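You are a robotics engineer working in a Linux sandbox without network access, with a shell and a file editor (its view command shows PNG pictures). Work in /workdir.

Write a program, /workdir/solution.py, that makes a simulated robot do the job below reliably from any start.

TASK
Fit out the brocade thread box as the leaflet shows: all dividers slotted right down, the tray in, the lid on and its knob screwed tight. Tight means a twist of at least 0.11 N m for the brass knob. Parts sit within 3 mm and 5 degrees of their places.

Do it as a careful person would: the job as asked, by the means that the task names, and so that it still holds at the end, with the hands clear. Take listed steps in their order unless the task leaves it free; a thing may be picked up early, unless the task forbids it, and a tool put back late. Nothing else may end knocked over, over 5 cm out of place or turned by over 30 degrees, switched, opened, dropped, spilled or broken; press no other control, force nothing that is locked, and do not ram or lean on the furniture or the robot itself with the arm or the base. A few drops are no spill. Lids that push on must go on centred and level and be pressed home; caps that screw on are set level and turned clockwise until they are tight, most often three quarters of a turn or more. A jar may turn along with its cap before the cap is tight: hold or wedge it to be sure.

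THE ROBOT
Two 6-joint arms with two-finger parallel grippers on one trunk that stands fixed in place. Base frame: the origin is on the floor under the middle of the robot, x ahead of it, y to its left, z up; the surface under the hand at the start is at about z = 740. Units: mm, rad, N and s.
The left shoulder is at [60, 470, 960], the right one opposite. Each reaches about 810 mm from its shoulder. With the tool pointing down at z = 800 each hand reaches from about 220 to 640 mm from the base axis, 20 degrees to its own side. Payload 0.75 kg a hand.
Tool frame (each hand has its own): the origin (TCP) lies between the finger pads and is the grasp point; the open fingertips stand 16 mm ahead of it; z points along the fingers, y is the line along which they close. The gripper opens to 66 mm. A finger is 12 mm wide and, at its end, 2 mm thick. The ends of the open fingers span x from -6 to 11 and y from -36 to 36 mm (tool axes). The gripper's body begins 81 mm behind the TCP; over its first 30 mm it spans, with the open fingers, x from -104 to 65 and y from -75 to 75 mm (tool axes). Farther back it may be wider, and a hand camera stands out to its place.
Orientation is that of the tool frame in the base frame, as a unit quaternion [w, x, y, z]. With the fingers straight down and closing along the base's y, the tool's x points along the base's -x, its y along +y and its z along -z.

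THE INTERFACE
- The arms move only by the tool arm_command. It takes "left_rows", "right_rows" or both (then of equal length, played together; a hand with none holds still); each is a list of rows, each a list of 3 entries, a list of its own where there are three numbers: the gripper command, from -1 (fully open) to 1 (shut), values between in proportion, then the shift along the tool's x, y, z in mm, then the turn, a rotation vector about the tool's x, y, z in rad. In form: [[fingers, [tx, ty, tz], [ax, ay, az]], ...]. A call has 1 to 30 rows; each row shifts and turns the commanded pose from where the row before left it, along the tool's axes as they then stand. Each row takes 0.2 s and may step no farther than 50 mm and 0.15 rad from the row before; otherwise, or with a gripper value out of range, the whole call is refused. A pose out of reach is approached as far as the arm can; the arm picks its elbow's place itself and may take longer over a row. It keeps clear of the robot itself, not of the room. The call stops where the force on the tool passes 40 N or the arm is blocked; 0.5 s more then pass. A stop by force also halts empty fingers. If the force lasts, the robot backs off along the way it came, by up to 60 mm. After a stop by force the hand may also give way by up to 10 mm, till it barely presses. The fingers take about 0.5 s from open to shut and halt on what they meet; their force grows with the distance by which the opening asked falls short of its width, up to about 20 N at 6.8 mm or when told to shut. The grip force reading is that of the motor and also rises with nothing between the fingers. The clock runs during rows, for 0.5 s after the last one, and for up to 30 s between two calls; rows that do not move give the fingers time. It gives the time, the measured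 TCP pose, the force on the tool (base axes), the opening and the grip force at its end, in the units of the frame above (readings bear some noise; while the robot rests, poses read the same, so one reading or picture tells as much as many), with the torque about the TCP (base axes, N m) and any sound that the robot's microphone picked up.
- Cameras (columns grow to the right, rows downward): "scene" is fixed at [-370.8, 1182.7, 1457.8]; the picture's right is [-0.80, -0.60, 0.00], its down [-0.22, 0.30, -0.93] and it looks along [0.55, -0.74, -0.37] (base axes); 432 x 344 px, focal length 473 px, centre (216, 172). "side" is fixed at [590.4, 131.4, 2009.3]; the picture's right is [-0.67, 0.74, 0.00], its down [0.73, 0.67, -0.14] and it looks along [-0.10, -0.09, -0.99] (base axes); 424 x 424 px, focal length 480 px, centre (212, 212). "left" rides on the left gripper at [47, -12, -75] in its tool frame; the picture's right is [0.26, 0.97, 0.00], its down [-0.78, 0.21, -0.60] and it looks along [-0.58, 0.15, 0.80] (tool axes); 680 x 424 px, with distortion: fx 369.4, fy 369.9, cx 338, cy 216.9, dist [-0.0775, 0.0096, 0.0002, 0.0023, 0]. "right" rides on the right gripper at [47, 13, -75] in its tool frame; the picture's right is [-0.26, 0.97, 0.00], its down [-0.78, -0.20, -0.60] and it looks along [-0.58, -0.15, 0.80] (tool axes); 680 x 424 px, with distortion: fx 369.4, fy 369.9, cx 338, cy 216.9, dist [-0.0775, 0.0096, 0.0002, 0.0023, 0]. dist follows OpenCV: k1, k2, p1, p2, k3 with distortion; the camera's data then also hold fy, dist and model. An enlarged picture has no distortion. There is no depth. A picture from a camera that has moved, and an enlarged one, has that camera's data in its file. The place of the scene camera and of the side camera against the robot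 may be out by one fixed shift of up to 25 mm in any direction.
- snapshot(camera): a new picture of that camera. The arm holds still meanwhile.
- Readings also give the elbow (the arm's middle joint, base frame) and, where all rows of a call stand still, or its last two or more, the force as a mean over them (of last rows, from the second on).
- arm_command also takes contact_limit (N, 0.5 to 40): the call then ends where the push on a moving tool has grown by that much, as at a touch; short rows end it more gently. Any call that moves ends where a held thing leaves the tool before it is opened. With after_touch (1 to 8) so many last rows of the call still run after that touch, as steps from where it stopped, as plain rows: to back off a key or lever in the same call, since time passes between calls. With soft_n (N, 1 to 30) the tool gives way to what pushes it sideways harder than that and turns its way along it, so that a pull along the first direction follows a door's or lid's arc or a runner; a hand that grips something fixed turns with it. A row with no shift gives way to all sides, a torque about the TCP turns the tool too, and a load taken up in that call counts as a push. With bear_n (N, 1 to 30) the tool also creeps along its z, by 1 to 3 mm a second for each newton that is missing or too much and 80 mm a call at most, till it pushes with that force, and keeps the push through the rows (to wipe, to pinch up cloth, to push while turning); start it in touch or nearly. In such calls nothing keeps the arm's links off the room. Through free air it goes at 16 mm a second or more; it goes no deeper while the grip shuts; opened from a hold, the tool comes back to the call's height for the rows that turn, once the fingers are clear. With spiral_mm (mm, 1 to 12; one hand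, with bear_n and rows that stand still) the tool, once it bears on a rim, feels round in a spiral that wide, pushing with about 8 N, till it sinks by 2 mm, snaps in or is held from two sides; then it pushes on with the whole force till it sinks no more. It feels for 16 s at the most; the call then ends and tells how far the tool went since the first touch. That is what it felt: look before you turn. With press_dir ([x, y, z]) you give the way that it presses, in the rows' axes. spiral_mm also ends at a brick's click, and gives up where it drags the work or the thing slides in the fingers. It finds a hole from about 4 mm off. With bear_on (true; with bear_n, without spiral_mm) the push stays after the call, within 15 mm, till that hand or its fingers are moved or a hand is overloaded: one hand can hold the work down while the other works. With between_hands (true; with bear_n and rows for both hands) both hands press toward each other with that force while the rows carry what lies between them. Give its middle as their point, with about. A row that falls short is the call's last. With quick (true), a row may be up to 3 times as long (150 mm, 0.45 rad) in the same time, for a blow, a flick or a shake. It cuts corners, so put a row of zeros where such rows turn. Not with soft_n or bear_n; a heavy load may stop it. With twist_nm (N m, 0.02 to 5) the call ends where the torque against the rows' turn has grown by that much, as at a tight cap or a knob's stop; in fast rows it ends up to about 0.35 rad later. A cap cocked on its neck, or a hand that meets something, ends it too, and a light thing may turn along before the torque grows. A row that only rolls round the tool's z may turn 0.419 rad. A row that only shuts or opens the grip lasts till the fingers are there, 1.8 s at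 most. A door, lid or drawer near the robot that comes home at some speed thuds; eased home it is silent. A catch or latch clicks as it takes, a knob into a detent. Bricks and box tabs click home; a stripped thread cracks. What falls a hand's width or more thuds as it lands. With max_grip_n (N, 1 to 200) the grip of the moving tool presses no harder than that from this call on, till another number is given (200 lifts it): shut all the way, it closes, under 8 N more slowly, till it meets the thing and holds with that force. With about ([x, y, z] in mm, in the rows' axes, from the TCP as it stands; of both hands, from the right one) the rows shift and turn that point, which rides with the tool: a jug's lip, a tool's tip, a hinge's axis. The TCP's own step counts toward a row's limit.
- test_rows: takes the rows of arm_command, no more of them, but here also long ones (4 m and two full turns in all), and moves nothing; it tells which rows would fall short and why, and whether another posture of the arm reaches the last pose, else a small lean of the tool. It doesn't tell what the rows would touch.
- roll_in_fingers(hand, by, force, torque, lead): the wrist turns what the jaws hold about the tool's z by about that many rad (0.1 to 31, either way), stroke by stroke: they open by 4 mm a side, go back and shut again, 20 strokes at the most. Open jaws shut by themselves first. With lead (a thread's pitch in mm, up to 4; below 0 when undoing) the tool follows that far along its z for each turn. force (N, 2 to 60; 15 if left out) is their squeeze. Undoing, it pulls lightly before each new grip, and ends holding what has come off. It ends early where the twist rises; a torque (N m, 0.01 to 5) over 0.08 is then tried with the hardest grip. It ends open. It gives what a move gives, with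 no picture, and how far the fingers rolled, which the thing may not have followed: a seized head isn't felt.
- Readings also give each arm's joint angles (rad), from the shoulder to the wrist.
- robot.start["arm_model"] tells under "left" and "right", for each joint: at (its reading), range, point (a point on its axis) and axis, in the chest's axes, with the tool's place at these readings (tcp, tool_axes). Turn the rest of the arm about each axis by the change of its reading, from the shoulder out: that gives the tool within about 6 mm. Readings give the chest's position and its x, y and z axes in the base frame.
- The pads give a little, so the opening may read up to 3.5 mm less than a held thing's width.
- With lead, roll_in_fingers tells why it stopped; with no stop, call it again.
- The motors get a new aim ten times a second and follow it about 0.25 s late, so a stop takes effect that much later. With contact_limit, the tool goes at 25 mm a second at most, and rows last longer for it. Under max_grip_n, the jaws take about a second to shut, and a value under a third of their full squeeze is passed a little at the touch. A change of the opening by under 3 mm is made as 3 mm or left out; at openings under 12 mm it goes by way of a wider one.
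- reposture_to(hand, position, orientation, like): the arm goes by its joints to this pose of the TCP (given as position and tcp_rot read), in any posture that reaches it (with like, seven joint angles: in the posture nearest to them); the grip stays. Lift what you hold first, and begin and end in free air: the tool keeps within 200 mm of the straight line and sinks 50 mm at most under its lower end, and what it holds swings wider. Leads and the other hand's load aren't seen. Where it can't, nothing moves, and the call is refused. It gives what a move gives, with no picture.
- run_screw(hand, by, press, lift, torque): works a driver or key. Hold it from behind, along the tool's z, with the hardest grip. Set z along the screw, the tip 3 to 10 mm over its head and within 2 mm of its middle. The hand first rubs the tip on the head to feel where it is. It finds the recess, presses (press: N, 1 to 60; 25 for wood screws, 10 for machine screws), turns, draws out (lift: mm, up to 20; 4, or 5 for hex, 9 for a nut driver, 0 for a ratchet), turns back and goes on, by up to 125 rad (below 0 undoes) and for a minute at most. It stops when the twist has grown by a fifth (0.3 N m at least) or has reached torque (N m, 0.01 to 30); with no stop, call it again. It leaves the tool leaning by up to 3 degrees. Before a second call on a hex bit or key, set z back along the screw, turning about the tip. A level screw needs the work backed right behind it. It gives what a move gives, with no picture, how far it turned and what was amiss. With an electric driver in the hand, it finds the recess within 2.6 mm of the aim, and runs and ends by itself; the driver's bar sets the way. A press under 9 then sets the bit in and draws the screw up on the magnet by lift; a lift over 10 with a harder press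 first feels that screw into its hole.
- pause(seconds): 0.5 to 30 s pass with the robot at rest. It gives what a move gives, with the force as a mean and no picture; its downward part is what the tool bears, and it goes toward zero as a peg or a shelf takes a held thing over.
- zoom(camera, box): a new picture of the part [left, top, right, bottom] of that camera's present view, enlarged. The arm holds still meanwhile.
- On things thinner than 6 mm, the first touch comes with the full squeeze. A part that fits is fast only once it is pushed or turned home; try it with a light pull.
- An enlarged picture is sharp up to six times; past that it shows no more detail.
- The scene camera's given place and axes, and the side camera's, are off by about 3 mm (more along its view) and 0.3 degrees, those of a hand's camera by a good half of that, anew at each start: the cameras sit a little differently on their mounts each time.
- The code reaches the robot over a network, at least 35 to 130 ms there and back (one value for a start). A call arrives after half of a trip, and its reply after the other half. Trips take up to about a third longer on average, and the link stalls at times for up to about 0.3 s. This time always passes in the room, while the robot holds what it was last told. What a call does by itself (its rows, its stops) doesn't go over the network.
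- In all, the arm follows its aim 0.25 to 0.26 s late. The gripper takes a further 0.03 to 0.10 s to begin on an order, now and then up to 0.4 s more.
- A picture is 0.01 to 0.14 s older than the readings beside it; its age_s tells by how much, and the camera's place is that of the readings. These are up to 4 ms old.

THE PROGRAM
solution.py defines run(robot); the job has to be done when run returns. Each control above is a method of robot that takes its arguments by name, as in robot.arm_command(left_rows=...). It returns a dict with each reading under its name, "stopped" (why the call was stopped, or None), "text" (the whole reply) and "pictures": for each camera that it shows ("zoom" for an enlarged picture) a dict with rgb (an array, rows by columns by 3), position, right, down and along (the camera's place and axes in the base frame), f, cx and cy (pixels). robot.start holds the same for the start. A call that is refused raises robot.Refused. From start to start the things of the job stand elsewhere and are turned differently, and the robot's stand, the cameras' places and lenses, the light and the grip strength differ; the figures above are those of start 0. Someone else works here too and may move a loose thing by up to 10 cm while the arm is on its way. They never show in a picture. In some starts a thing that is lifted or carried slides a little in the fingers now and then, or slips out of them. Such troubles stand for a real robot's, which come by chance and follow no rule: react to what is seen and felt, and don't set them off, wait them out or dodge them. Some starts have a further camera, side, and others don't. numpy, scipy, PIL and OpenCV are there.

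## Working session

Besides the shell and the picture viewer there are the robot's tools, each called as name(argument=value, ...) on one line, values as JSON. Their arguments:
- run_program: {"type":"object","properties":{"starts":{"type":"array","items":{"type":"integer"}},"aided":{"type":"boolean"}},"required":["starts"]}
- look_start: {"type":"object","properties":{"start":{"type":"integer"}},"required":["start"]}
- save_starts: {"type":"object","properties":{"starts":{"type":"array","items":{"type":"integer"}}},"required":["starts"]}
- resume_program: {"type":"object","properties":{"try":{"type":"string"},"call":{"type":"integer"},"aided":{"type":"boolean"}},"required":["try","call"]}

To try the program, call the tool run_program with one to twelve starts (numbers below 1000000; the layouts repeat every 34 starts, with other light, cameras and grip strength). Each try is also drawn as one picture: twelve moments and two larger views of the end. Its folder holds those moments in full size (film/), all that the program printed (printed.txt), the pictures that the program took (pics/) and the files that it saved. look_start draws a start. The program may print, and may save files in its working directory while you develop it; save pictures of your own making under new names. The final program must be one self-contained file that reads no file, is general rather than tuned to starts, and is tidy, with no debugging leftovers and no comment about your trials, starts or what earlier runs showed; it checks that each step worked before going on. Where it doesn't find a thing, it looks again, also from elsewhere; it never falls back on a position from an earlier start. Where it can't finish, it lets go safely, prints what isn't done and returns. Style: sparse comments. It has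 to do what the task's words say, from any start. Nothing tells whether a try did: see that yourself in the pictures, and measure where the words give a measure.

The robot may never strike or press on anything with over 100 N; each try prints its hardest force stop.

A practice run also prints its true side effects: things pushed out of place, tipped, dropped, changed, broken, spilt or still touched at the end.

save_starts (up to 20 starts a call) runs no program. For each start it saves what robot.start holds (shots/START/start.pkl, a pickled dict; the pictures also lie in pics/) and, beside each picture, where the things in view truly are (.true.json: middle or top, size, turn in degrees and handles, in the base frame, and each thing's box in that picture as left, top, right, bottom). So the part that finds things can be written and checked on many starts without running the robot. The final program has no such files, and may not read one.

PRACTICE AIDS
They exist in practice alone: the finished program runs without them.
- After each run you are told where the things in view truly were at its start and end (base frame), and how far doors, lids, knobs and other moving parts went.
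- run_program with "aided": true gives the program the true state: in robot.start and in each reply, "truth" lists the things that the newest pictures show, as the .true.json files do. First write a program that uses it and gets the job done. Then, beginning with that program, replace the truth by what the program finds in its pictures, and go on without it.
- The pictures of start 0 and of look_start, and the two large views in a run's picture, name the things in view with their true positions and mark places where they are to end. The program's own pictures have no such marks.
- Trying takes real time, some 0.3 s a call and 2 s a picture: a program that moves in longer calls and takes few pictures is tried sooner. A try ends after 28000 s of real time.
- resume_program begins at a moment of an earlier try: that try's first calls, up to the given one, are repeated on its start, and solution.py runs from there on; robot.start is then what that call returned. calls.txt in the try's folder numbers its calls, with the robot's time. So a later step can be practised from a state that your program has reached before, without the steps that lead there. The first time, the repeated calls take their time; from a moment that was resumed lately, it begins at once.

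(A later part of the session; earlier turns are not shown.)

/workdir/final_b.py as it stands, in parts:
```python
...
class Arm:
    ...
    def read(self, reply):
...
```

resume_program(try="082_start1017", call=609, aided=true)

```text
start 1017: the program ran to its end; ended at 1228 s after 0 calls; force stops 0; side effects: tbox knob is still touched; picture: runs/090_start1017/film.png
truly, at the start (base frame, mm): low divider middle [365.0, 250.0, 757.0], turned -90.0 degrees; cross divider middle [405.0, 250.0, 766.0], turned -90.0 degrees; low divider middle [445.0, 250.0, 757.0], turned -90.0 degrees; cross divider middle [485.0, 250.0, 766.0], turned -90.0 degrees; long divider middle [525.0, 250.0, 766.0], turned -90.0 degrees; low divider middle [565.0, 250.0, 757.0], turned -90.0 degrees; cross divider middle [605.0, 250.0, 766.0], turned -90.0 degrees; long divider middle [645.0, 250.0, 766.0], turned -90.0 degrees; lift-out tray middle [415.0, -270.0, 759.0], turned -87.0 degrees; brocade lid middle [595.0, -270.0, 768.0], turned -92.0 degrees; brass knob middle [362.0, -100.0, 755.0], turned 83.0 degrees; brocade thread box middle [525.0, -10.0, 785.0], turned -90.0 degrees; cartonnage board middle [505.0, -10.0, 749.0], turned -90.0 degrees
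truly, at the end (base frame, mm): brocade lid middle [346.0, -2.0, 828.0], turned -114.0 degrees; brass knob middle [346.0, -2.0, 844.0], turned 157.0 degrees; brocade thread box middle [346.0, -3.0, 785.0], turned -113.0 degrees; cartonnage board middle [484.0, -2.0, 749.0], turned -88.0 degrees
stopped: None [1.1, -3.3, 2.8] [0.01, 0.17, 0.05] 24.5 [344.5, -1.7, 858.9]
t: 1227.7
left_position: [344.5, -1.7, 858.9]
left_tcp_rot: [0.001, 0.113, 0.994, -0.006]
left_force: [1.1, -3.3, 2.8]
left_ft_torque: [0.01, 0.17, 0.05]
left_opening: 24.5
left_grip_force: 26.9
left_joint angles: [1.026, 0.801, 0.0, 0.997, 0.005, 1.335, 0.798]
left_elbow: [193.0, 250.0, 1126.1]
right_position: [286.1, -429.3, 1050.4]
right_tcp_rot: [-0.003, 0.026, 1.0, 0.015]
right_force: [-0.1, -0.7, 0.5]
right_ft_torque: [-0.01, -0.01, 0.0]
right_opening: 65.8
right_grip_force: 0.0
right_joint angles: [0.15, -0.428, 0.0, 2.025, 0.031, 1.546, 0.202]
right_elbow: [-9.1, -481.1, 1258.1]
left joints allow a turn about the tool's z of: [3.84, -2.269]
chest position: [0.0, 0.1, 960.0]
chest axes: [[1.0, 0.0, 0.0001], [0.0, 1.0, 0.0], [-0.0001, 0.0, 1.0]]
```

resume_program(try="082_start1017", call=612, aided=true)

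```text
start 1017: the program ran to its end; ended at 1233 s after 0 calls; force stops 0; side effects: tbox knob is still touched; picture: runs/091_start1017/film.png
truly, at the start (base frame, mm): low divider middle [365.0, 250.0, 757.0], turned -90.0 degrees; cross divider middle [405.0, 250.0, 766.0], turned -90.0 degrees; low divider middle [445.0, 250.0, 757.0], turned -90.0 degrees; cross divider middle [485.0, 250.0, 766.0], turned -90.0 degrees; long divider middle [525.0, 250.0, 766.0], turned -90.0 degrees; low divider middle [565.0, 250.0, 757.0], turned -90.0 degrees; cross divider middle [605.0, 250.0, 766.0], turned -90.0 degrees; long divider middle [645.0, 250.0, 766.0], turned -90.0 degrees; lift-out tray middle [415.0, -270.0, 759.0], turned -87.0 degrees; brocade lid middle [595.0, -270.0, 768.0], turned -92.0 degrees; brass knob middle [362.0, -100.0, 755.0], turned 83.0 degrees; brocade thread box middle [525.0, -10.0, 785.0], turned -90.0 degrees; cartonnage board middle [505.0, -10.0, 749.0], turned -90.0 degrees
truly, at the end (base frame, mm): brocade lid middle [345.0, -1.0, 829.0], turned -113.0 degrees; brass knob middle [345.0, -1.0, 845.0], turned 157.0 degrees; brocade thread box middle [346.0, -2.0, 785.0], turned -113.0 degrees; cartonnage board middle [484.0, -2.0, 749.0], turned -88.0 degrees
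stopped: None [2.3, -5.0, -2.9] [0.01, 0.07, 0.04] 24.5 [343.5, -0.7, 859.5]
t: 1232.5
left_position: [343.5, -0.7, 859.5]
left_tcp_rot: [0.0, 0.113, 0.994, -0.001]
left_force: [2.3, -5.0, -2.9]
left_ft_torque: [0.01, 0.07, 0.04]
left_opening: 24.5
left_grip_force: 26.9
left_joint angles: [1.028, 0.801, 0.0, 0.995, 0.002, 1.346, 0.799]
left_elbow: [193.0, 250.0, 1126.1]
right_position: [286.1, -429.3, 1050.4]
right_tcp_rot: [-0.003, 0.026, 1.0, 0.015]
right_force: [-0.1, -0.7, 0.5]
right_ft_torque: [-0.01, -0.01, 0.0]
right_opening: 65.8
right_grip_force: 0.0
right_joint angles: [0.15, -0.428, 0.0, 2.025, 0.031, 1.546, 0.202]
right_elbow: [-9.1, -481.1, 1258.1]
left joints allow a turn about the tool's z of: [3.84, -2.269]
chest position: [0.1, 0.1, 960.0]
chest axes: [[1.0, 0.0, 0.0], [0.0, 1.0, 0.0], [0.0, 0.0, 1.0]]
```

```bash
cd /workdir; sed -n 606,618p runs/082_start1017/calls.txt; tail -3 runs/085_start1017/calls.txt; tail -3 runs/091_start1017/calls.txt; cat solution.py
```

```text
606 1214.4 s arm_command
607 1217.0 s arm_command
608 1220.2 s arm_command
609 1226.3 s arm_command
610 1227.5 s pause
611 1227.6 s snapshot
612 1231.2 s arm_command
613 1232.4 s pause
614 1232.5 s snapshot
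615 1235.9 s arm_command
616 1236.8 s arm_command
617 1238.6 s arm_command
618 1241.2 s arm_command
612 1231.0 s arm_command
613 1232.2 s pause
614 1232.2 s snapshot
610 1228.8 s pause
611 1228.9 s snapshot
612 1232.5 s arm_command
def run(robot):
    s = robot.start
    print('stopped:', s.get('stopped'), s['left_force'], s['left_ft_torque'], s['left_opening'], s['left_position'])
    print(s.get('text', '')[:900])
```

resume_program(try="082_start1017", call=613, aided=true)

```text
start 1017: the program ran to its end; ended at 1232 s after 0 calls; force stops 1, the hardest at 40 N; side effects: tbox knob is still touched; picture: runs/092_start1017/film.png
truly, at the start (base frame, mm): low divider middle [365.0, 250.0, 757.0], turned -90.0 degrees; cross divider middle [405.0, 250.0, 766.0], turned -90.0 degrees; low divider middle [445.0, 250.0, 757.0], turned -90.0 degrees; cross divider middle [485.0, 250.0, 766.0], turned -90.0 degrees; long divider middle [525.0, 250.0, 766.0], turned -90.0 degrees; low divider middle [565.0, 250.0, 757.0], turned -90.0 degrees; cross divider middle [605.0, 250.0, 766.0], turned -90.0 degrees; long divider middle [645.0, 250.0, 766.0], turned -90.0 degrees; lift-out tray middle [415.0, -270.0, 759.0], turned -87.0 degrees; brocade lid middle [595.0, -270.0, 768.0], turned -92.0 degrees; brass knob middle [362.0, -100.0, 755.0], turned 83.0 degrees; brocade thread box middle [525.0, -10.0, 785.0], turned -90.0 degrees; cartonnage board middle [505.0, -10.0, 749.0], turned -90.0 degrees
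truly, at the end (base frame, mm): low divider middle [327.0, -44.0, 804.0], turned -23.0 degrees; cross divider middle [327.0, -44.0, 770.0], turned -23.0 degrees; low divider middle [346.0, -1.0, 804.0], turned -23.0 degrees; cross divider middle [346.0, -1.0, 770.0], turned -22.0 degrees; long divider middle [326.0, 7.0, 770.0], turned -113.0 degrees; low divider middle [364.0, 42.0, 804.0], turned -23.0 degrees; cross divider middle [364.0, 43.0, 770.0], turned -23.0 degrees; long divider middle [365.0, -9.0, 770.0], turned -113.0 degrees; lift-out tray middle [346.0, -1.0, 803.0], turned -113.0 degrees; brocade lid middle [345.0, 0.0, 829.0], turned -113.0 degrees; brass knob middle [345.0, 0.0, 845.0], turned 157.0 degrees; brocade thread box middle [345.0, -1.0, 785.0], turned -113.0 degrees; cartonnage board middle [483.0, -2.0, 749.0], turned -88.0 degrees
stopped: None [3.0, -5.7, -2.8] [0.06, 0.05, -0.01] 24.3 [344.9, 0.2, 857.4]
t: 1232.4
left_position: [344.9, 0.2, 857.4]
left_tcp_rot: [-0.004, 0.111, 0.994, -0.001]
left_force: [3.0, -5.7, -2.8]
left_mean force: [3.45, -5.64, -2.41]
left_ft_torque: [0.06, 0.05, -0.01]
left_opening: 24.3
left_grip_force: 27.2
left_joint angles: [1.023, 0.806, 0.0, 0.991, 0.007, 1.347, 0.799]
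left_elbow: [194.1, 250.1, 1125.2]
right_position: [284.9, -429.3, 1051.1]
right_tcp_rot: [-0.004, 0.026, 1.0, 0.014]
right_force: [-0.1, -0.2, -0.1]
right_mean force: [-0.01, -0.22, -0.1]
right_ft_torque: [0.02, -0.01, 0.0]
right_opening: 65.8
right_grip_force: 0.1
right_joint angles: [0.154, -0.429, 0.0, 2.025, 0.03, 1.55, 0.206]
right_elbow: [-10.0, -481.0, 1258.0]
chest position: [0.1, 0.1, 960.0]
chest axes: [[1.0, 0.0, 0.0], [0.0, 1.0, 0.0], [0.0, 0.0, 1.0]]
stops so far: 1, the hardest at 40 N
```

```bash
cd /workdir && cp final_b.py solution.py && python3 - <<'E'
import glob
def rd(f):
    L=[l.split() for l in open(f)]
    return {int(l[0]):float(l[1]) for l in L if l and l[0].isdigit()}
o=rd('runs/082_start1017/calls.txt')
for f in sorted(glob.glob('runs/0[89]*_start1017/calls.txt'))[1:]:
    r=rd(f); out=[]
    for k in r:
        if k in o and k-1 in r:
            d=(r[k]-r[k-1])-(o[k]-o[k-1])
            if abs(d)>.45: out.append((k, round(o[k]-o[k-1],1), round(r[k]-r[k-1],1)))
    k=max(x for x in r if x in o)
    print(f[5:8], k, 'lag %.1f'%(r[k]-o[k]), out[:12])
E
```

```text
083 726 lag 0.0 []
084 404 lag 0.0 []
085 614 lag -0.3 []
086 537 lag 1.1 []
087 567 lag 1.3 [(537, 4.7, 5.8)]
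088 574 lag 1.4 [(567, 2.8, 4.1)]
089 608 lag 1.3 [(574, 4.0, 5.4)]
090 609 lag 1.4 [(608, 3.2, 4.5)]
091 612 lag 1.3 [(608, 3.2, 4.5)]
092 613 lag 0.0 []
```

```bash
cd /workdir && cp probe.py solution.py; for d in runs/082_start10*; do python3 - $d <<'E'
import sys
L=[l.split() for l in open(sys.argv[1]+'/calls.txt')]
L=[l for l in L if l and l[0].isdigit()]
d=[(int(b[0]),round(float(b[1])-float(a[1]),1),b[3][0]) for a,b in zip(L,L[1:])]
for i in range(len(d)-6):
    w=[x[1] for x in d[i:i+6]]
    if 1.9<w[0]<2.6 and all(2.8<=x<=3.3 for x in w[1:4]) and w[4]<1.4 and all(x[2]=='a' for x in d[i:i+6]):
        print(sys.argv[1][-4:], d[i][0], [(x[1],x[2]) for x in d[i-4:i+5]])
E
done
```

```text
1011 547 [(1.2, 'p'), (0.1, 'z'), (4.9, 'a'), (2.6, 'a'), (2.2, 'a'), (3.0, 'a'), (3.0, 'a'), (3.0, 'a'), (1.0, 'a')]
1012 527 [(1.2, 'p'), (0.1, 'z'), (4.8, 'a'), (2.6, 'a'), (2.3, 'a'), (3.0, 'a'), (3.0, 'a'), (3.0, 'a'), (1.0, 'a')]
1013 489 [(2.6, 'a'), (1.3, 'p'), (0.1, 'z'), (4.8, 'a'), (2.2, 'a'), (3.1, 'a'), (3.0, 'a'), (3.0, 'a'), (1.0, 'a')]
1014 573 [(4.8, 'a'), (2.6, 'a'), (2.6, 'a'), (2.8, 'a'), (2.2, 'a'), (2.9, 'a'), (3.0, 'a'), (3.0, 'a'), (1.0, 'a')]
1015 537 [(1.2, 'p'), (0.0, 'z'), (4.8, 'a'), (2.6, 'a'), (2.2, 'a'), (3.0, 'a'), (2.9, 'a'), (3.0, 'a'), (1.1, 'a')]
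1016 523 [(0.0, 'z'), (4.8, 'a'), (2.5, 'a'), (2.6, 'a'), (2.1, 'a'), (3.0, 'a'), (2.9, 'a'), (3.0, 'a'), (0.9, 'a')]
1017 538 [(2.6, 'a'), (1.2, 'p'), (0.1, 'z'), (4.7, 'a'), (2.2, 'a'), (2.9, 'a'), (3.0, 'a'), (3.0, 'a'), (0.8, 'a')]
1018 532 [(1.2, 'p'), (0.1, 'z'), (4.8, 'a'), (2.6, 'a'), (2.2, 'a'), (3.1, 'a'), (3.0, 'a'), (3.0, 'a'), (1.0, 'a')]
1019 502 [(2.6, 'a'), (1.2, 'p'), (0.0, 'z'), (4.8, 'a'), (2.1, 'a'), (3.0, 'a'), (3.0, 'a'), (2.9, 'a'), (1.0, 'a')]
```

resume_program(try="082_start1017", call=537, aided=true)

```text
start 1017: the program ran to its end; ended at 1072 s after 0 calls; force stops 1, the hardest at 40 N; side effects: tbox lid is still touched; picture: runs/093_start1017/film.png
truly, at the start (base frame, mm): low divider middle [365.0, 250.0, 757.0], turned -90.0 degrees; cross divider middle [405.0, 250.0, 766.0], turned -90.0 degrees; low divider middle [445.0, 250.0, 757.0], turned -90.0 degrees; cross divider middle [485.0, 250.0, 766.0], turned -90.0 degrees; long divider middle [525.0, 250.0, 766.0], turned -90.0 degrees; low divider middle [565.0, 250.0, 757.0], turned -90.0 degrees; cross divider middle [605.0, 250.0, 766.0], turned -90.0 degrees; long divider middle [645.0, 250.0, 766.0], turned -90.0 degrees; lift-out tray middle [415.0, -270.0, 759.0], turned -87.0 degrees; brocade lid middle [595.0, -270.0, 768.0], turned -92.0 degrees; brass knob middle [362.0, -100.0, 755.0], turned 83.0 degrees; brocade thread box middle [525.0, -10.0, 785.0], turned -90.0 degrees; cartonnage board middle [505.0, -10.0, 749.0], turned -90.0 degrees
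truly, at the end (base frame, mm): low divider middle [330.0, -44.0, 804.0], turned -23.0 degrees; cross divider middle [329.0, -43.0, 770.0], turned -23.0 degrees; low divider middle [349.0, -1.0, 804.0], turned -23.0 degrees; cross divider middle [348.0, 0.0, 770.0], turned -22.0 degrees; long divider middle [328.0, 8.0, 770.0], turned -113.0 degrees; low divider middle [367.0, 42.0, 804.0], turned -23.0 degrees; cross divider middle [366.0, 43.0, 770.0], turned -23.0 degrees; long divider middle [368.0, -9.0, 770.0], turned -113.0 degrees; lift-out tray middle [348.0, -1.0, 803.0], turned -113.0 degrees; brocade lid middle [352.0, 1.0, 848.0], turned -113.0 degrees; brass knob middle [547.0, 372.0, 755.0], turned 78.0 degrees; brocade thread box middle [348.0, -1.0, 785.0], turned -113.0 degrees; cartonnage board middle [483.0, -2.0, 749.0], turned -88.0 degrees
stopped: None [-0.4, -0.3, 0.0] [0.0, 0.03, 0.03] 66.0 [210.9, 176.1, 1042.9]
t: 1071.7
left_position: [210.9, 176.1, 1042.9]
left_tcp_rot: [0.177, 0.467, 0.854, -0.147]
left_force: [-0.4, -0.3, 0.0]
left_ft_torque: [0.0, 0.03, 0.03]
left_opening: 66.0
left_grip_force: 0.0
left_joint angles: [1.061, -0.38, 0.0, 2.082, 0.072, 0.979, 0.033]
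left_elbow: [33.0, 519.0, 1261.1]
right_position: [355.0, -3.5, 868.0]
right_tcp_rot: [0.106, -0.158, 0.982, 0.013]
right_force: [-0.1, -0.6, -1.5]
right_ft_torque: [-0.03, 0.03, -0.02]
right_opening: 5.0
right_grip_force: 27.0
right_joint angles: [1.061, 0.682, 0.0, 1.201, -0.168, 1.112, 0.805]
right_elbow: [174.9, -264.1, 1155.1]
right joints allow a turn about the tool's z of: [2.269, -3.84]
chest position: [0.1, 0.1, 960.0]
chest axes: [[1.0, 0.0, 0.0], [0.0, 1.0, 0.0], [0.0, 0.0, 1.0]]
stops so far: 1, the hardest at 40 N
```

```bash
cd /workdir && cp final_b.py solution.py && cmp solution.py runs/082_start1017/solution.py && echo identical && wc -l solution.py && python3 -c "import ast;ast.parse(open('solution.py').read());print('parses')" && grep -nE "open\(|pickle|np\.load|imread|imwrite|truth" solution.py; ls runs | tail -30
```

```text
identical
2259 solution.py
parses
080_start190
080_start191
080_start192
080_start193
080_start194
080_start195
080_start196
080_start197
081_start189
082_start1010
082_start1011
082_start1012
082_start1013
082_start1014
082_start1015
082_start1016
082_start1017
082_start1018
082_start1019
083_start1017
084_start1017
085_start1017
086_start1017
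087_start1017
088_start1017
089_start1017
090_start1017
091_start1017
092_start1017
093_start1017
```

```bash
cd /workdir && cat probe.py; for s in 1010 1016 1018; do echo == $s; tail -n 3 runs/082_start$s/calls.txt | cut -c1-200; tail -n 8 runs/082_start$s/printed.txt | cut -c1-200; done
```

```text
def run(robot):
    s = robot.start
    print('stopped:', s.get('stopped'), s['left_force'], s['left_ft_torque'], s['left_opening'], s['left_position'])
    print(s.get('text', '')[:900])
== 1010
748 1525.6 s arm_command
749 1527.2 s arm_command
750 1529.6 s arm_command
All parts are fitted and the knob is tight.
== 1016
727 1466.0 s arm_command
728 1467.6 s arm_command
729 1470.1 s arm_command
All parts are fitted and the knob is tight.
== 1018
750 1564.3 s arm_command
751 1565.9 s arm_command
752 1568.8 s arm_command
All parts are fitted and the knob is tight.
```

```bash
cd /workdir && for r in 083 084 085; do echo == $r; ls runs/${r}_start1017; cat runs/${r}_start1017/solution.py | head -30; cat runs/${r}_start1017/printed.txt | cut -c1-400 | head -30; done; ls runs/082_start1010; tail -n 2 runs/082_start101?/calls.txt | cut -c1-80
```

```text
== 083
calls.txt
film
film.png
pics
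printed.txt
solution.py
def run(robot):
    s = robot.start
    print('stopped:', s.get('stopped'), s.get('text', '')[:300].replace('\n', ' '))
    t = robot.snapshot(camera='scene').get('truth') or []
    for a in t:
        print(a['name'], {k: v for k, v in a.items() if k not in ('name', 'box', 'size')})
stopped: None t: 1487.5 left_position: [281.1, 436.5, 1051.3] left_tcp_rot: [-0.004, 0.029, 1.0, -0.004] left_force: [1.4, -0.4, 0.0] left_ft_torque: [0.01, -0.06, 0.04] left_opening: 65.8 left_grip_force: 0.0 left_joint angles: [0.143, -0.443, 0.0, 2.032, 0.007, 1.56, 0.086] left_elbow: [-14.0, 481.0, 1257.1] ri
low divider {'centre': [342.0, -43.0, 804.0], 'yaw': -26.0, 'tilt': 0, 'foot_top_z': [793.0, 815.0]}
cross divider {'centre': [342.0, -42.0, 770.0], 'yaw': -26.0, 'tilt': 0, 'foot_top_z': [750.0, 790.0]}
low divider {'centre': [363.0, 0.0, 804.0], 'yaw': -26.0, 'tilt': 0, 'foot_top_z': [793.0, 815.0]}
cross divider {'centre': [363.0, 0.0, 770.0], 'yaw': -26.0, 'tilt': 0, 'foot_top_z': [750.0, 790.0]}
long divider {'centre': [344.0, 9.0, 770.0], 'yaw': -116.0, 'tilt': 0, 'foot_top_z': [750.0, 790.0]}
low divider {'centre': [384.0, 41.0, 804.0], 'yaw': -26.0, 'tilt': 0, 'foot_top_z': [793.0, 815.0]}
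cross divider {'centre': [384.0, 42.0, 770.0], 'yaw': -26.0, 'tilt': 0, 'foot_top_z': [750.0, 790.0]}
long divider {'centre': [382.0, -10.0, 770.0], 'yaw': -116.0, 'tilt': 0, 'foot_top_z': [750.0, 790.0]}
lift-out tray {'centre': [363.0, -1.0, 803.0], 'yaw': -116.0, 'tilt': 0, 'foot_top_z': [790.0, 816.0]}
brocade lid {'centre': [362.0, -1.0, 828.0], 'yaw': -116.0, 'tilt': 0, 'foot_top_z': [818.0, 838.0]}
brass knob {'centre': [362.0, -1.0, 838.0], 'yaw': -114.0, 'tilt': 0, 'foot_top_z': [829.0, 847.0]}
== 084
calls.txt
film
film.png
pics
printed.txt
solution.py
def run(robot):
    s = robot.start
    print('stopped:', s.get('stopped'), s['left_force'], s['right_force'])
stopped: None [-0.1, 0.0, -0.2] [0.7, 0.3, -2.4]
== 085
calls.txt
film
film.png
pics
printed.txt
solution.py
def run(robot):
    s = robot.start
    print('stopped:', s.get('stopped'), s['left_force'], s['right_force'])
stopped: None [2.1, -3.7, -3.0] [0.1, -0.6, -0.3]
calls.txt
film
film.png
pics
printed.txt
solution.py
==> runs/082_start1010/calls.txt <==
749 1527.2 s arm_command
750 1529.6 s arm_command

==> runs/082_start1011/calls.txt <==
744 1527.8 s arm_command
745 1530.4 s arm_command

==> runs/082_start1012/calls.txt <==
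718 1474.3 s arm_command
719 1476.8 s arm_command

==> runs/082_start1013/calls.txt <==
671 1378.5 s zoom
672 1383.6 s arm_command

==> runs/082_start1014/calls.txt <==
745 1493.9 s zoom
746 1499.0 s arm_command

==> runs/082_start1015/calls.txt <==
723 1493.1 s arm_command
724 1496.3 s arm_command

==> runs/082_start1016/calls.txt <==
728 1467.6 s arm_command
729 1470.1 s arm_command

==> runs/082_start1017/calls.txt <==
725 1485.2 s arm_command
726 1487.5 s arm_command

==> runs/082_start1018/calls.txt <==
751 1565.9 s arm_command
752 1568.8 s arm_command

==> runs/082_start1019/calls.txt <==
701 1418.5 s zoom
702 1423.7 s arm_command
```

```bash
cd /workdir && cat > probe_tilt.py <<'EOF'
def run(robot):
    print('t', robot.start.get('t'))
    for a in robot.snapshot(camera='scene').get('truth') or []:
        print(a['name'], {k: v for k, v in a.items() if k not in ('name', 'box', 'size')})
EOF
cp probe_tilt.py solution.py
```

```text
(no output)
```

resume_program(try="082_start1010", call=750, aided=true)

```text
start 1010: the program ran to its end; ended at 1530 s after 1 calls; force stops 0; side effects: none; picture: runs/094_start1010/film.png
truly, at the start (base frame, mm): low divider middle [365.0, 250.0, 757.0], turned -90.0 degrees; cross divider middle [405.0, 250.0, 766.0], turned -90.0 degrees; low divider middle [445.0, 250.0, 757.0], turned -90.0 degrees; cross divider middle [485.0, 250.0, 766.0], turned -90.0 degrees; long divider middle [525.0, 250.0, 766.0], turned -90.0 degrees; low divider middle [565.0, 250.0, 757.0], turned -90.0 degrees; cross divider middle [605.0, 250.0, 766.0], turned -90.0 degrees; long divider middle [645.0, 250.0, 766.0], turned -90.0 degrees; lift-out tray middle [415.0, -270.0, 759.0], turned -87.0 degrees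; brocade lid middle [595.0, -270.0, 768.0], turned -92.0 degrees; brass knob middle [355.0, -93.0, 755.0], turned 47.0 degrees; brocade thread box middle [525.0, -10.0, 785.0], turned -90.0 degrees; cartonnage board middle [505.0, -10.0, 749.0], turned -90.0 degrees
truly, at the end (base frame, mm): low divider middle [345.0, -46.0, 805.0], turned -24.0 degrees; cross divider middle [344.0, -46.0, 770.0], turned -27.0 degrees; low divider middle [366.0, -4.0, 804.0], turned -27.0 degrees; cross divider middle [366.0, -5.0, 770.0], turned -27.0 degrees; long divider middle [346.0, 6.0, 770.0], turned -117.0 degrees; low divider middle [387.0, 38.0, 805.0], turned -27.0 degrees; cross divider middle [387.0, 38.0, 770.0], turned -27.0 degrees; long divider middle [385.0, -14.0, 770.0], turned -117.0 degrees; lift-out tray middle [366.0, -4.0, 803.0], turned -117.0 degrees; brocade lid middle [366.0, -4.0, 828.0], turned -117.0 degrees; brass knob middle [366.0, -4.0, 838.0], turned -90.0 degrees
t 1529.6
low divider {'centre': [345.0, -46.0, 805.0], 'yaw': -24.0, 'tilt': 3, 'foot_top_z': [793.0, 816.0]}
cross divider {'centre': [344.0, -46.0, 770.0], 'yaw': -27.0, 'tilt': 0, 'foot_top_z': [750.0, 790.0]}
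low divider {'centre': [366.0, -4.0, 804.0], 'yaw': -27.0, 'tilt': 0, 'foot_top_z': [793.0, 815.0]}
cross divider {'centre': [366.0, -5.0, 770.0], 'yaw': -27.0, 'tilt': 0, 'foot_top_z': [750.0, 790.0]}
long divider {'centre': [346.0, 6.0, 770.0], 'yaw': -117.0, 'tilt': 0, 'foot_top_z': [750.0, 790.0]}
low divider {'centre': [387.0, 38.0, 805.0], 'yaw': -27.0, 'tilt': 2, 'foot_top_z': [793.0, 816.0]}
cross divider {'centre': [387.0, 38.0, 770.0], 'yaw': -27.0, 'tilt': 0, 'foot_top_z': [750.0, 790.0]}
long divider {'centre': [385.0, -14.0, 770.0], 'yaw': -117.0, 'tilt': 0, 'foot_top_z': [750.0, 790.0]}
lift-out tray {'centre': [366.0, -4.0, 803.0], 'yaw': -117.0, 'tilt': 0, 'foot_top_z': [790.0, 816.0]}
brocade lid {'centre': [366.0, -4.0, 828.0], 'yaw': -117.0, 'tilt': 0, 'foot_top_z': [818.0, 838.0]}
brass knob {'centre': [366.0, -4.0, 838.0], 'yaw': -90.0, 'tilt': 0, 'foot_top_z': [829.0, 847.0]}
```

resume_program(try="082_start1016", call=729, aided=true)

```text
start 1016: the program ran to its end; ended at 1470 s after 1 calls; force stops 0; side effects: none; picture: runs/095_start1016/film.png
truly, at the start (base frame, mm): low divider middle [365.0, 250.0, 757.0], turned -90.0 degrees; cross divider middle [405.0, 250.0, 766.0], turned -90.0 degrees; low divider middle [445.0, 250.0, 757.0], turned -90.0 degrees; cross divider middle [485.0, 250.0, 766.0], turned -90.0 degrees; long divider middle [525.0, 250.0, 766.0], turned -90.0 degrees; low divider middle [565.0, 250.0, 757.0], turned -90.0 degrees; cross divider middle [605.0, 250.0, 766.0], turned -90.0 degrees; long divider middle [645.0, 250.0, 766.0], turned -90.0 degrees; lift-out tray middle [398.0, -361.0, 759.0], turned 103.0 degrees; brocade lid middle [595.0, -270.0, 768.0], turned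 -92.0 degrees; brass knob middle [334.0, -128.0, 755.0], turned 92.0 degrees; brocade thread box middle [525.0, -10.0, 785.0], turned -90.0 degrees; cartonnage board middle [505.0, -10.0, 749.0], turned -90.0 degrees
truly, at the end (base frame, mm): low divider middle [368.0, -18.0, 804.0], turned -23.0 degrees; cross divider middle [367.0, -17.0, 770.0], turned -23.0 degrees; low divider middle [386.0, 26.0, 805.0], turned -20.0 degrees; cross divider middle [385.0, 26.0, 770.0], turned -23.0 degrees; long divider middle [365.0, 34.0, 770.0], turned -113.0 degrees; low divider middle [404.0, 69.0, 804.0], turned -23.0 degrees; cross divider middle [403.0, 69.0, 770.0], turned -23.0 degrees; long divider middle [405.0, 18.0, 770.0], turned -113.0 degrees; lift-out tray middle [386.0, 26.0, 803.0], turned 67.0 degrees; brocade lid middle [386.0, 27.0, 828.0], turned -113.0 degrees; brass knob middle [386.0, 27.0, 838.0], turned -21.0 degrees
t 1470.1
low divider {'centre': [368.0, -18.0, 804.0], 'yaw': -23.0, 'tilt': 0, 'foot_top_z': [793.0, 815.0]}
cross divider {'centre': [367.0, -17.0, 770.0], 'yaw': -23.0, 'tilt': 0, 'foot_top_z': [750.0, 790.0]}
low divider {'centre': [386.0, 26.0, 805.0], 'yaw': -20.0, 'tilt': 2, 'foot_top_z': [793.0, 816.0]}
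cross divider {'centre': [385.0, 26.0, 770.0], 'yaw': -23.0, 'tilt': 0, 'foot_top_z': [750.0, 790.0]}
long divider {'centre': [365.0, 34.0, 770.0], 'yaw': -113.0, 'tilt': 0, 'foot_top_z': [750.0, 790.0]}
low divider {'centre': [404.0, 69.0, 804.0], 'yaw': -23.0, 'tilt': 0, 'foot_top_z': [793.0, 815.0]}
cross divider {'centre': [403.0, 69.0, 770.0], 'yaw': -23.0, 'tilt': 0, 'foot_top_z': [750.0, 790.0]}
long divider {'centre': [405.0, 18.0, 770.0], 'yaw': -113.0, 'tilt': 0, 'foot_top_z': [750.0, 790.0]}
lift-out tray {'centre': [386.0, 26.0, 803.0], 'yaw': 67.0, 'tilt': 0, 'foot_top_z': [790.0, 816.0]}
brocade lid {'centre': [386.0, 27.0, 828.0], 'yaw': -113.0, 'tilt': 0, 'foot_top_z': [818.0, 838.0]}
brass knob {'centre': [386.0, 27.0, 838.0], 'yaw': -21.0, 'tilt': 0, 'foot_top_z': [829.0, 847.0]}
```

resume_program(try="082_start1018", call=752, aided=true)

```text
start 1018: the program ran to its end; ended at 1569 s after 1 calls; force stops 0; side effects: none; picture: runs/096_start1018/film.png
truly, at the start (base frame, mm): low divider middle [465.0, 300.0, 757.0], turned -90.0 degrees; cross divider middle [505.0, 300.0, 766.0], turned -90.0 degrees; low divider middle [545.0, 300.0, 757.0], turned -90.0 degrees; cross divider middle [585.0, 300.0, 766.0], turned -90.0 degrees; long divider middle [625.0, 300.0, 766.0], turned -90.0 degrees; low divider middle [665.0, 300.0, 757.0], turned -90.0 degrees; cross divider middle [705.0, 300.0, 766.0], turned -90.0 degrees; long divider middle [745.0, 300.0, 766.0], turned -90.0 degrees; lift-out tray middle [487.0, -277.0, 759.0], turned 78.0 degrees; brocade lid middle [695.0, -220.0, 768.0], turned -92.0 degrees; brass knob middle [452.0, -20.0, 755.0], turned 140.0 degrees; brocade thread box middle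 [625.0, 40.0, 785.0], turned -90.0 degrees; cartonnage board middle [605.0, 40.0, 749.0], turned -90.0 degrees
truly, at the end (base frame, mm): low divider middle [461.0, -41.0, 804.0], turned 154.0 degrees; cross divider middle [460.0, -42.0, 770.0], turned 154.0 degrees; low divider middle [482.0, 1.0, 804.0], turned -26.0 degrees; cross divider middle [481.0, 1.0, 770.0], turned -26.0 degrees; long divider middle [462.0, 10.0, 770.0], turned -116.0 degrees; low divider middle [503.0, 44.0, 805.0], turned -24.0 degrees; cross divider middle [501.0, 43.0, 770.0], turned -26.0 degrees; long divider middle [500.0, -9.0, 770.0], turned -116.0 degrees; lift-out tray middle [482.0, 1.0, 803.0], turned 64.0 degrees; brocade lid middle [482.0, 0.0, 828.0], turned -116.0 degrees; brass knob middle [482.0, 0.0, 838.0], turned -76.0 degrees
t 1568.8
low divider {'centre': [461.0, -41.0, 804.0], 'yaw': 154.0, 'tilt': 0, 'foot_top_z': [793.0, 815.0]}
cross divider {'centre': [460.0, -42.0, 770.0], 'yaw': 154.0, 'tilt': 0, 'foot_top_z': [750.0, 790.0]}
low divider {'centre': [482.0, 1.0, 804.0], 'yaw': -26.0, 'tilt': 0, 'foot_top_z': [793.0, 815.0]}
cross divider {'centre': [481.0, 1.0, 770.0], 'yaw': -26.0, 'tilt': 0, 'foot_top_z': [750.0, 790.0]}
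long divider {'centre': [462.0, 10.0, 770.0], 'yaw': -116.0, 'tilt': 0, 'foot_top_z': [750.0, 790.0]}
low divider {'centre': [503.0, 44.0, 805.0], 'yaw': -24.0, 'tilt': 5, 'foot_top_z': [793.0, 816.0]}
cross divider {'centre': [501.0, 43.0, 770.0], 'yaw': -26.0, 'tilt': 0, 'foot_top_z': [750.0, 790.0]}
long divider {'centre': [500.0, -9.0, 770.0], 'yaw': -116.0, 'tilt': 0, 'foot_top_z': [750.0, 790.0]}
lift-out tray {'centre': [482.0, 1.0, 803.0], 'yaw': 64.0, 'tilt': 0, 'foot_top_z': [790.0, 816.0]}
brocade lid {'centre': [482.0, 0.0, 828.0], 'yaw': -116.0, 'tilt': 0, 'foot_top_z': [818.0, 838.0]}
brass knob {'centre': [482.0, 0.0, 838.0], 'yaw': -76.0, 'tilt': 0, 'foot_top_z': [829.0, 847.0]}
```

```bash
cd /workdir && cp final_b.py solution.py && cmp solution.py runs/082_start1017/solution.py && echo restored
```

```text
restored
```

```bash
cd /workdir && ls; ls src; cat mkfinal.sh; ls -ld --time-style=full-iso runs/07[5-9]_* runs/08[0-3]_* runs/09[3-6]* | awk '{print $6,$7,$9}' | cut -c1-19,30-; ls *.md *.txt 2>/dev/null
```

```text
__pycache__
begin.py
exp.py
exp2.py
exp3.py
exp4.py
exp5.py
exp6.py
exp7.py
exp8.py
exp9.py
exp_close.py
exp_cycle.py
exp_cycle2.py
exp_cycle3.py
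exp_drop.py
exp_fin.py
exp_jam.py
exp_jerk.py
exp_kdrop.py
exp_knob.py
exp_low.py
exp_peek.py
exp_rec.py
exp_right.py
exp_slip.py
final_a.py
final_b.py
lib0.py
mk.sh
mkfinal.sh
pics
probe.py
probe_tilt.py
runs
shots
solution.py
src
src_v1
src_v10
src_v11
src_v12
src_v13
src_v14
src_v2
src_v3
src_v4
src_v5
src_v6
src_v7
src_v8
src_v9
src_v9_keep
start0
tail.py
tools
a_geom.py
b_shapes.py
c_vision.py
d_arm.py
e_cell.py
f_hands.py
g_job.py
#!/bin/sh
cd /workdir; cat src/[a-g]_*.py | grep -v '#dev' > solution.py; python3 -m py_compile solution.py
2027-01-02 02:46:38 runs/075_start169
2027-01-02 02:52:02 runs/076_start169
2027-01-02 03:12:26 runs/077_start169
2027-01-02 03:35:25 runs/078_start169
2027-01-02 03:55:34 runs/079_start176
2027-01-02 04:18:49 runs/079_start177
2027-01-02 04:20:23 runs/079_start178
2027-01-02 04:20:19 runs/079_start179
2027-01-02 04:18:02 runs/079_start180
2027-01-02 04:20:39 runs/079_start181
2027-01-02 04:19:23 runs/079_start182
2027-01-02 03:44:28 runs/079_start183
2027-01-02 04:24:36 runs/079_start184
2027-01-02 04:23:34 runs/079_start185
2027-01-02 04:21:09 runs/079_start186
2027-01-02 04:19:40 runs/079_start187
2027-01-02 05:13:08 runs/080_start176
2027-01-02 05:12:11 runs/080_start183
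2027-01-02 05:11:21 runs/080_start188
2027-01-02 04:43:08 runs/080_start189
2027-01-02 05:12:37 runs/080_start190
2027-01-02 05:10:54 runs/080_start191
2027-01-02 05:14:03 runs/080_start192
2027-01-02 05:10:55 runs/080_start193
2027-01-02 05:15:05 runs/080_start194
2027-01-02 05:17:36 runs/080_start195
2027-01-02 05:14:04 runs/080_start196
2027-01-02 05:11:09 runs/080_start197
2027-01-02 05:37:59 runs/081_start189
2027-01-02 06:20:17 runs/082_start1010
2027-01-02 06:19:15 runs/082_start1011
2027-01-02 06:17:07 runs/082_start1012
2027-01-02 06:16:07 runs/082_start1013
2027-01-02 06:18:37 runs/082_start1014
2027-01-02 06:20:27 runs/082_start1015
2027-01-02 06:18:40 runs/082_start1016
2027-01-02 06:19:30 runs/082_start1017
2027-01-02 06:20:19 runs/082_start1018
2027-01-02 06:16:19 runs/082_start1019
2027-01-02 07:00:42 runs/083_start1017
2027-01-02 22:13:42 runs/093_start1017
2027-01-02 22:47:51 runs/094_start1010
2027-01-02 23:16:39 runs/095_start1016
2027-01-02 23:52:04 runs/096_start1018
```

```bash
cd /workdir && grep -nE "^(def|class) |^    def " solution.py
```

```text
17:def unit(v):
22:def wrap(angle, period=2 * np.pi):
26:def rot(v):
30:def rotvec(R):
34:def square(axes):
40:def pose(p=(0, 0, 0), R=None):
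48:def shifted(T, shifts):
54:def about(point, turn):
58:def turned(p, yaw):
62:def inv(T):
66:def apply(T, P):
70:def yaw_of(T):
74:def nudge(T, d):
79:def offset(A, B):
85:def raised(T, dz):
89:def backed(T, distance):
93:def between(A, B, s):
98:def pointing(yaw, lean=0., tip=0.):
103:def spread(mm, deg):
108:def carried(cov, M):
137:class Shape:
140:    def __init__(self, hue=None, creases=.5, dark=False):
143:    def edge(self, a, b, n1, n2, convex=True, key=None, step=4., weight=1., tinted=True):
154:    def ring(self, hx, hy, z, n1, outward, **more):
159:    def posts(self, hx, hy, z0, z1, convex=True, **more):
165:    def block(self, lo, hi):
168:    def shell(self, size, wall, floor):
175:    def card(self, length, z0, z1, slots, depth, corner):
198:    def done(self):
209:def box_shape():
231:def tray_shape():
244:def lid_shape():
253:def knob_shape():
262:def toppled(tilt):
268:def rack_shape():
282:def fingers_shape():
292:def divider_shape(kind):
316:class View:
319:    def __init__(self, pic):
331:    def hide_fingers(self, hand, opening):
336:    def pixels(self, C):
347:    def project(self, P):
350:    def on_plane(self, uv, z):
356:    def clear(self, uv, margin=3):
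362:def blocked(eye, P, blocks, slack=.4):
371:def showing(shape, eye):
381:class Edges:
384:    def __init__(self, view, shape, T, others=()):
408:    def profiles(self, reach):
431:class Fit:
432:    def __init__(self, T, cov, score=0., count=0, shown=0):
435:    def good(self, score=.5, count=40):
439:def peaks(slope):
447:def vote(sets, centre, cov, rng):
471:def fit(views, shape, T0, cov, others=(), tries=2):
476:    def edges(T):
511:def edge_maps(view, slack):
528:def sweep(view, shape, spots, turns, slack, lie=np.eye(4)):
552:def tint(view, shape, T):
569:def yellowness(view):
575:def brass_spots(view):
582:def brass_patches(view, p):
584:    def outlines(mask):
587:    def filled(shapes):
599:def cover(view, patch, T, tilt):
601:    def figure():
616:def match_knob(views, T, rest, turns):
626:def bore(view, p):
635:def slotted(view, kind, T):
654:class Trouble(Exception):
658:class Lost(Trouble):
662:class Slipped(Lost):
666:class Arm:
669:    def __init__(self, robot, name):
687:    def chain(self, q):
698:    def solve(self, T, q):
709:    def bend(self, q, errors=None):
713:    def tool(self, q=None, errors=None):
718:    def T(self):
721:    def camera(self, q, errors=None):
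724:    def stretch(self, T):
729:    def wrist_bend(self, T):
737:    def strain(self, T, lift):
746:    def unease(self, T):
752:    def joints(self, T, near=None):
768:    def can(self, *poses):
771:    def drawn_in(self, T, margin=8.):
778:    def read(self, reply):
787:    def rebase(self):
791:    def rows(self, rows, **options):
802:    def holds(self, width):
805:    def follow(self, path, **options):
822:    def travel(self, *poses):
839:    def line(self, T, pace):
850:    def glide(self, T, pace=10., shake=1., rest=8, **options):
859:    def settle(self, T, pace=10., within=(1., 1., 2., .5, .5, .5), tries=3, frame=None):
874:    def rub(self, force, shift=(0, 0, 0), rows=8, **options):
880:    def roll(self, angle, rate=.4, sink=0., **options):
889:    def wind(self, angle):
893:    def grip(self, width, gentle=False):
898:    def look(self, points=None):
911:    def view(self, reply):
917:    def find_mount(self, views):
926:    def viewpoint(self, target, azimuth, elevation, distance, roll=0.):
933:    def bearing(self, p):
951:class Thing:
954:    def __init__(self, kind, T=np.eye(4), carrier=None):
960:    def T(self):
964:    def p(self):
968:    def middle(self):
971:    def put(self, T):
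974:    def attach(self, carrier):
978:    def corners(self):
982:def gap(a, b, shifts=np.zeros(3)):
989:def grid(lo, hi, step, z=0.):
993:def level(T, height=0.):
998:def doubt(view, T, mm, deg):
1003:def calibrate(arms, sightings, places):
1010:    def unpack(x):
1014:    def misses(x):
1027:class Cell:
1030:    def __init__(self, robot):
1038:    def nearer(self, p):
1041:    def of_kind(self, kind):
1044:    def inside(self, P):
1049:    def ground(self, thing, P):
1059:    def grounded(self, view, thing, T):
1066:    def rise(self, arm, z=CLEAR):
1071:    def park(self, *arms):
1078:    def survey(self, arm, aim, turn=0., distance=520., steep=62., points=None):
1087:    def measure(self, view, thing, own=(2., 1.5), camera=(1.5, .4), tries=2, T=None, more=()):
1095:    def spot(self, view, thing, near=None):
1114:    def searching(self, thing, views):
1124:    def find(self, thing, views=()):
1138:    def knob_near(self, p):
1157:    def find_knob(self, views=()):
1167:    def best_fallen(self, views, card, poses, least=(.5, 50)):
1182:    def find_fallen(self, card):
1200:    def cards_beside(self, view, T):
1219:    def find_rack(self, views=()):
1240:    def calibration_views(self, arm, box):
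1250:    def calibrate(self):
1280:    def look_around(self):
1331:def pinch(point, yaw, lean, middle=3.):
1336:def turns_of(kind, seat):
1341:def edge_grasps(kind):
1349:def end_grasp(kind):
1356:def grasps_of(kind, upright=False):
1374:def clashes(T, width, points, margin=5.):
1381:class Hands(Cell):
1384:    def watch(self, eye, height=80., lower=0.):
1398:    def approach(self, arm, T):
1404:    def leave(self, arm):
1409:    def check(self, arm, part, mm, deg, least=.45):
1423:    def looseness(self, part, mm, deg):
1428:    def take(self, arm, part, grasp):
1461:    def take_hold(self, arm, part):
1470:    def meet(self, card, grasp):
1490:    def hand_over(self, card, grasp):
1518:    def let_go(self, arm, part, base, seat):
1522:    def sight(self, eye, base, part=None, own=IN_HAND):
1549:    def bring(self, part, T, pace=5., within=(1., 1., 2., .6, .6, .4), tries=2):
1553:    def slot_in(self, arm, card, base, seat):
1584:    def drop(self, arm, card, base, seat, aside):
1602:    def straighten(self, arm, card, hold):
1611:    def lower_in(self, arm, tray, box, seat):
1641:    def hover(self, arm, part, T):
1647:    def put_lid(self, arm, lid, box, seat):
1660:    def over_lid(self, arm, p):
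1664:    def true_up(self, arm, knob, lid):
1680:    def find_stud(self, arm, lid, deg=1.):
1691:    def tug(self, arm, knob, lid, lift):
1709:    def start_thread(self, arm, knob, lid):
1732:    def screw_on(self, arm, knob, lid, seat):
1752:    def rewind(self, arm, p):
1757:    def clasp(self, arm):
1765:    def unclasp(self, arm, ease):
1769:    def tighten(self, arm, p):
1785:    def set_down(self, arm, part, T):
1794:    def push(self, arm, point, T, force, shift=(0, 0, 0)):
1804:    def drag(self, arm, thing, grasp, width, path):
1830:class Job(Hands):
1833:    def __init__(self, robot):
1837:    def base_of(self, part):
1840:    def seats_in_box(self, part):
1845:    def efforts(self, kind, starts, ends, upright=False):
1851:    def at_stud(self, part):
1854:    def barred(self, part, upright=False):
1865:    def choose(self, part, ends, upright=False):
1876:    def board_path(self, shift):
1886:    def pick_cost(self, M):
1894:    def draw_board(self):
1916:    def move_board(self, path):
1926:    def locate(self, thing):
1935:    def fitting_costs(self, places):
1948:    def box_places(self):
1967:    def wall_hold(self, to):
1980:    def slide_box(self):
2002:    def set_aside(self, part, boxes):
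2034:    def retry(self, part, attempt):
2045:    def recover(self, part):
2062:    def take_lying(self, arm, card, grasp):
2087:    def right_knob(self, knob):
2108:    def fit_knob(self, knob):
2127:    def fit_part(self, part):
2161:    def press_home(self, arm, card, seat, grasp):
2172:    def seated(self, arm, part, seat):
2188:    def lid_seated(self):
2210:    def work(self):
2216:    def arrange(self):
2224:    def fit_all(self):
2231:    def free_hand(self, arm):
2239:    def tidy_up(self):
2251:def run(robot):
```

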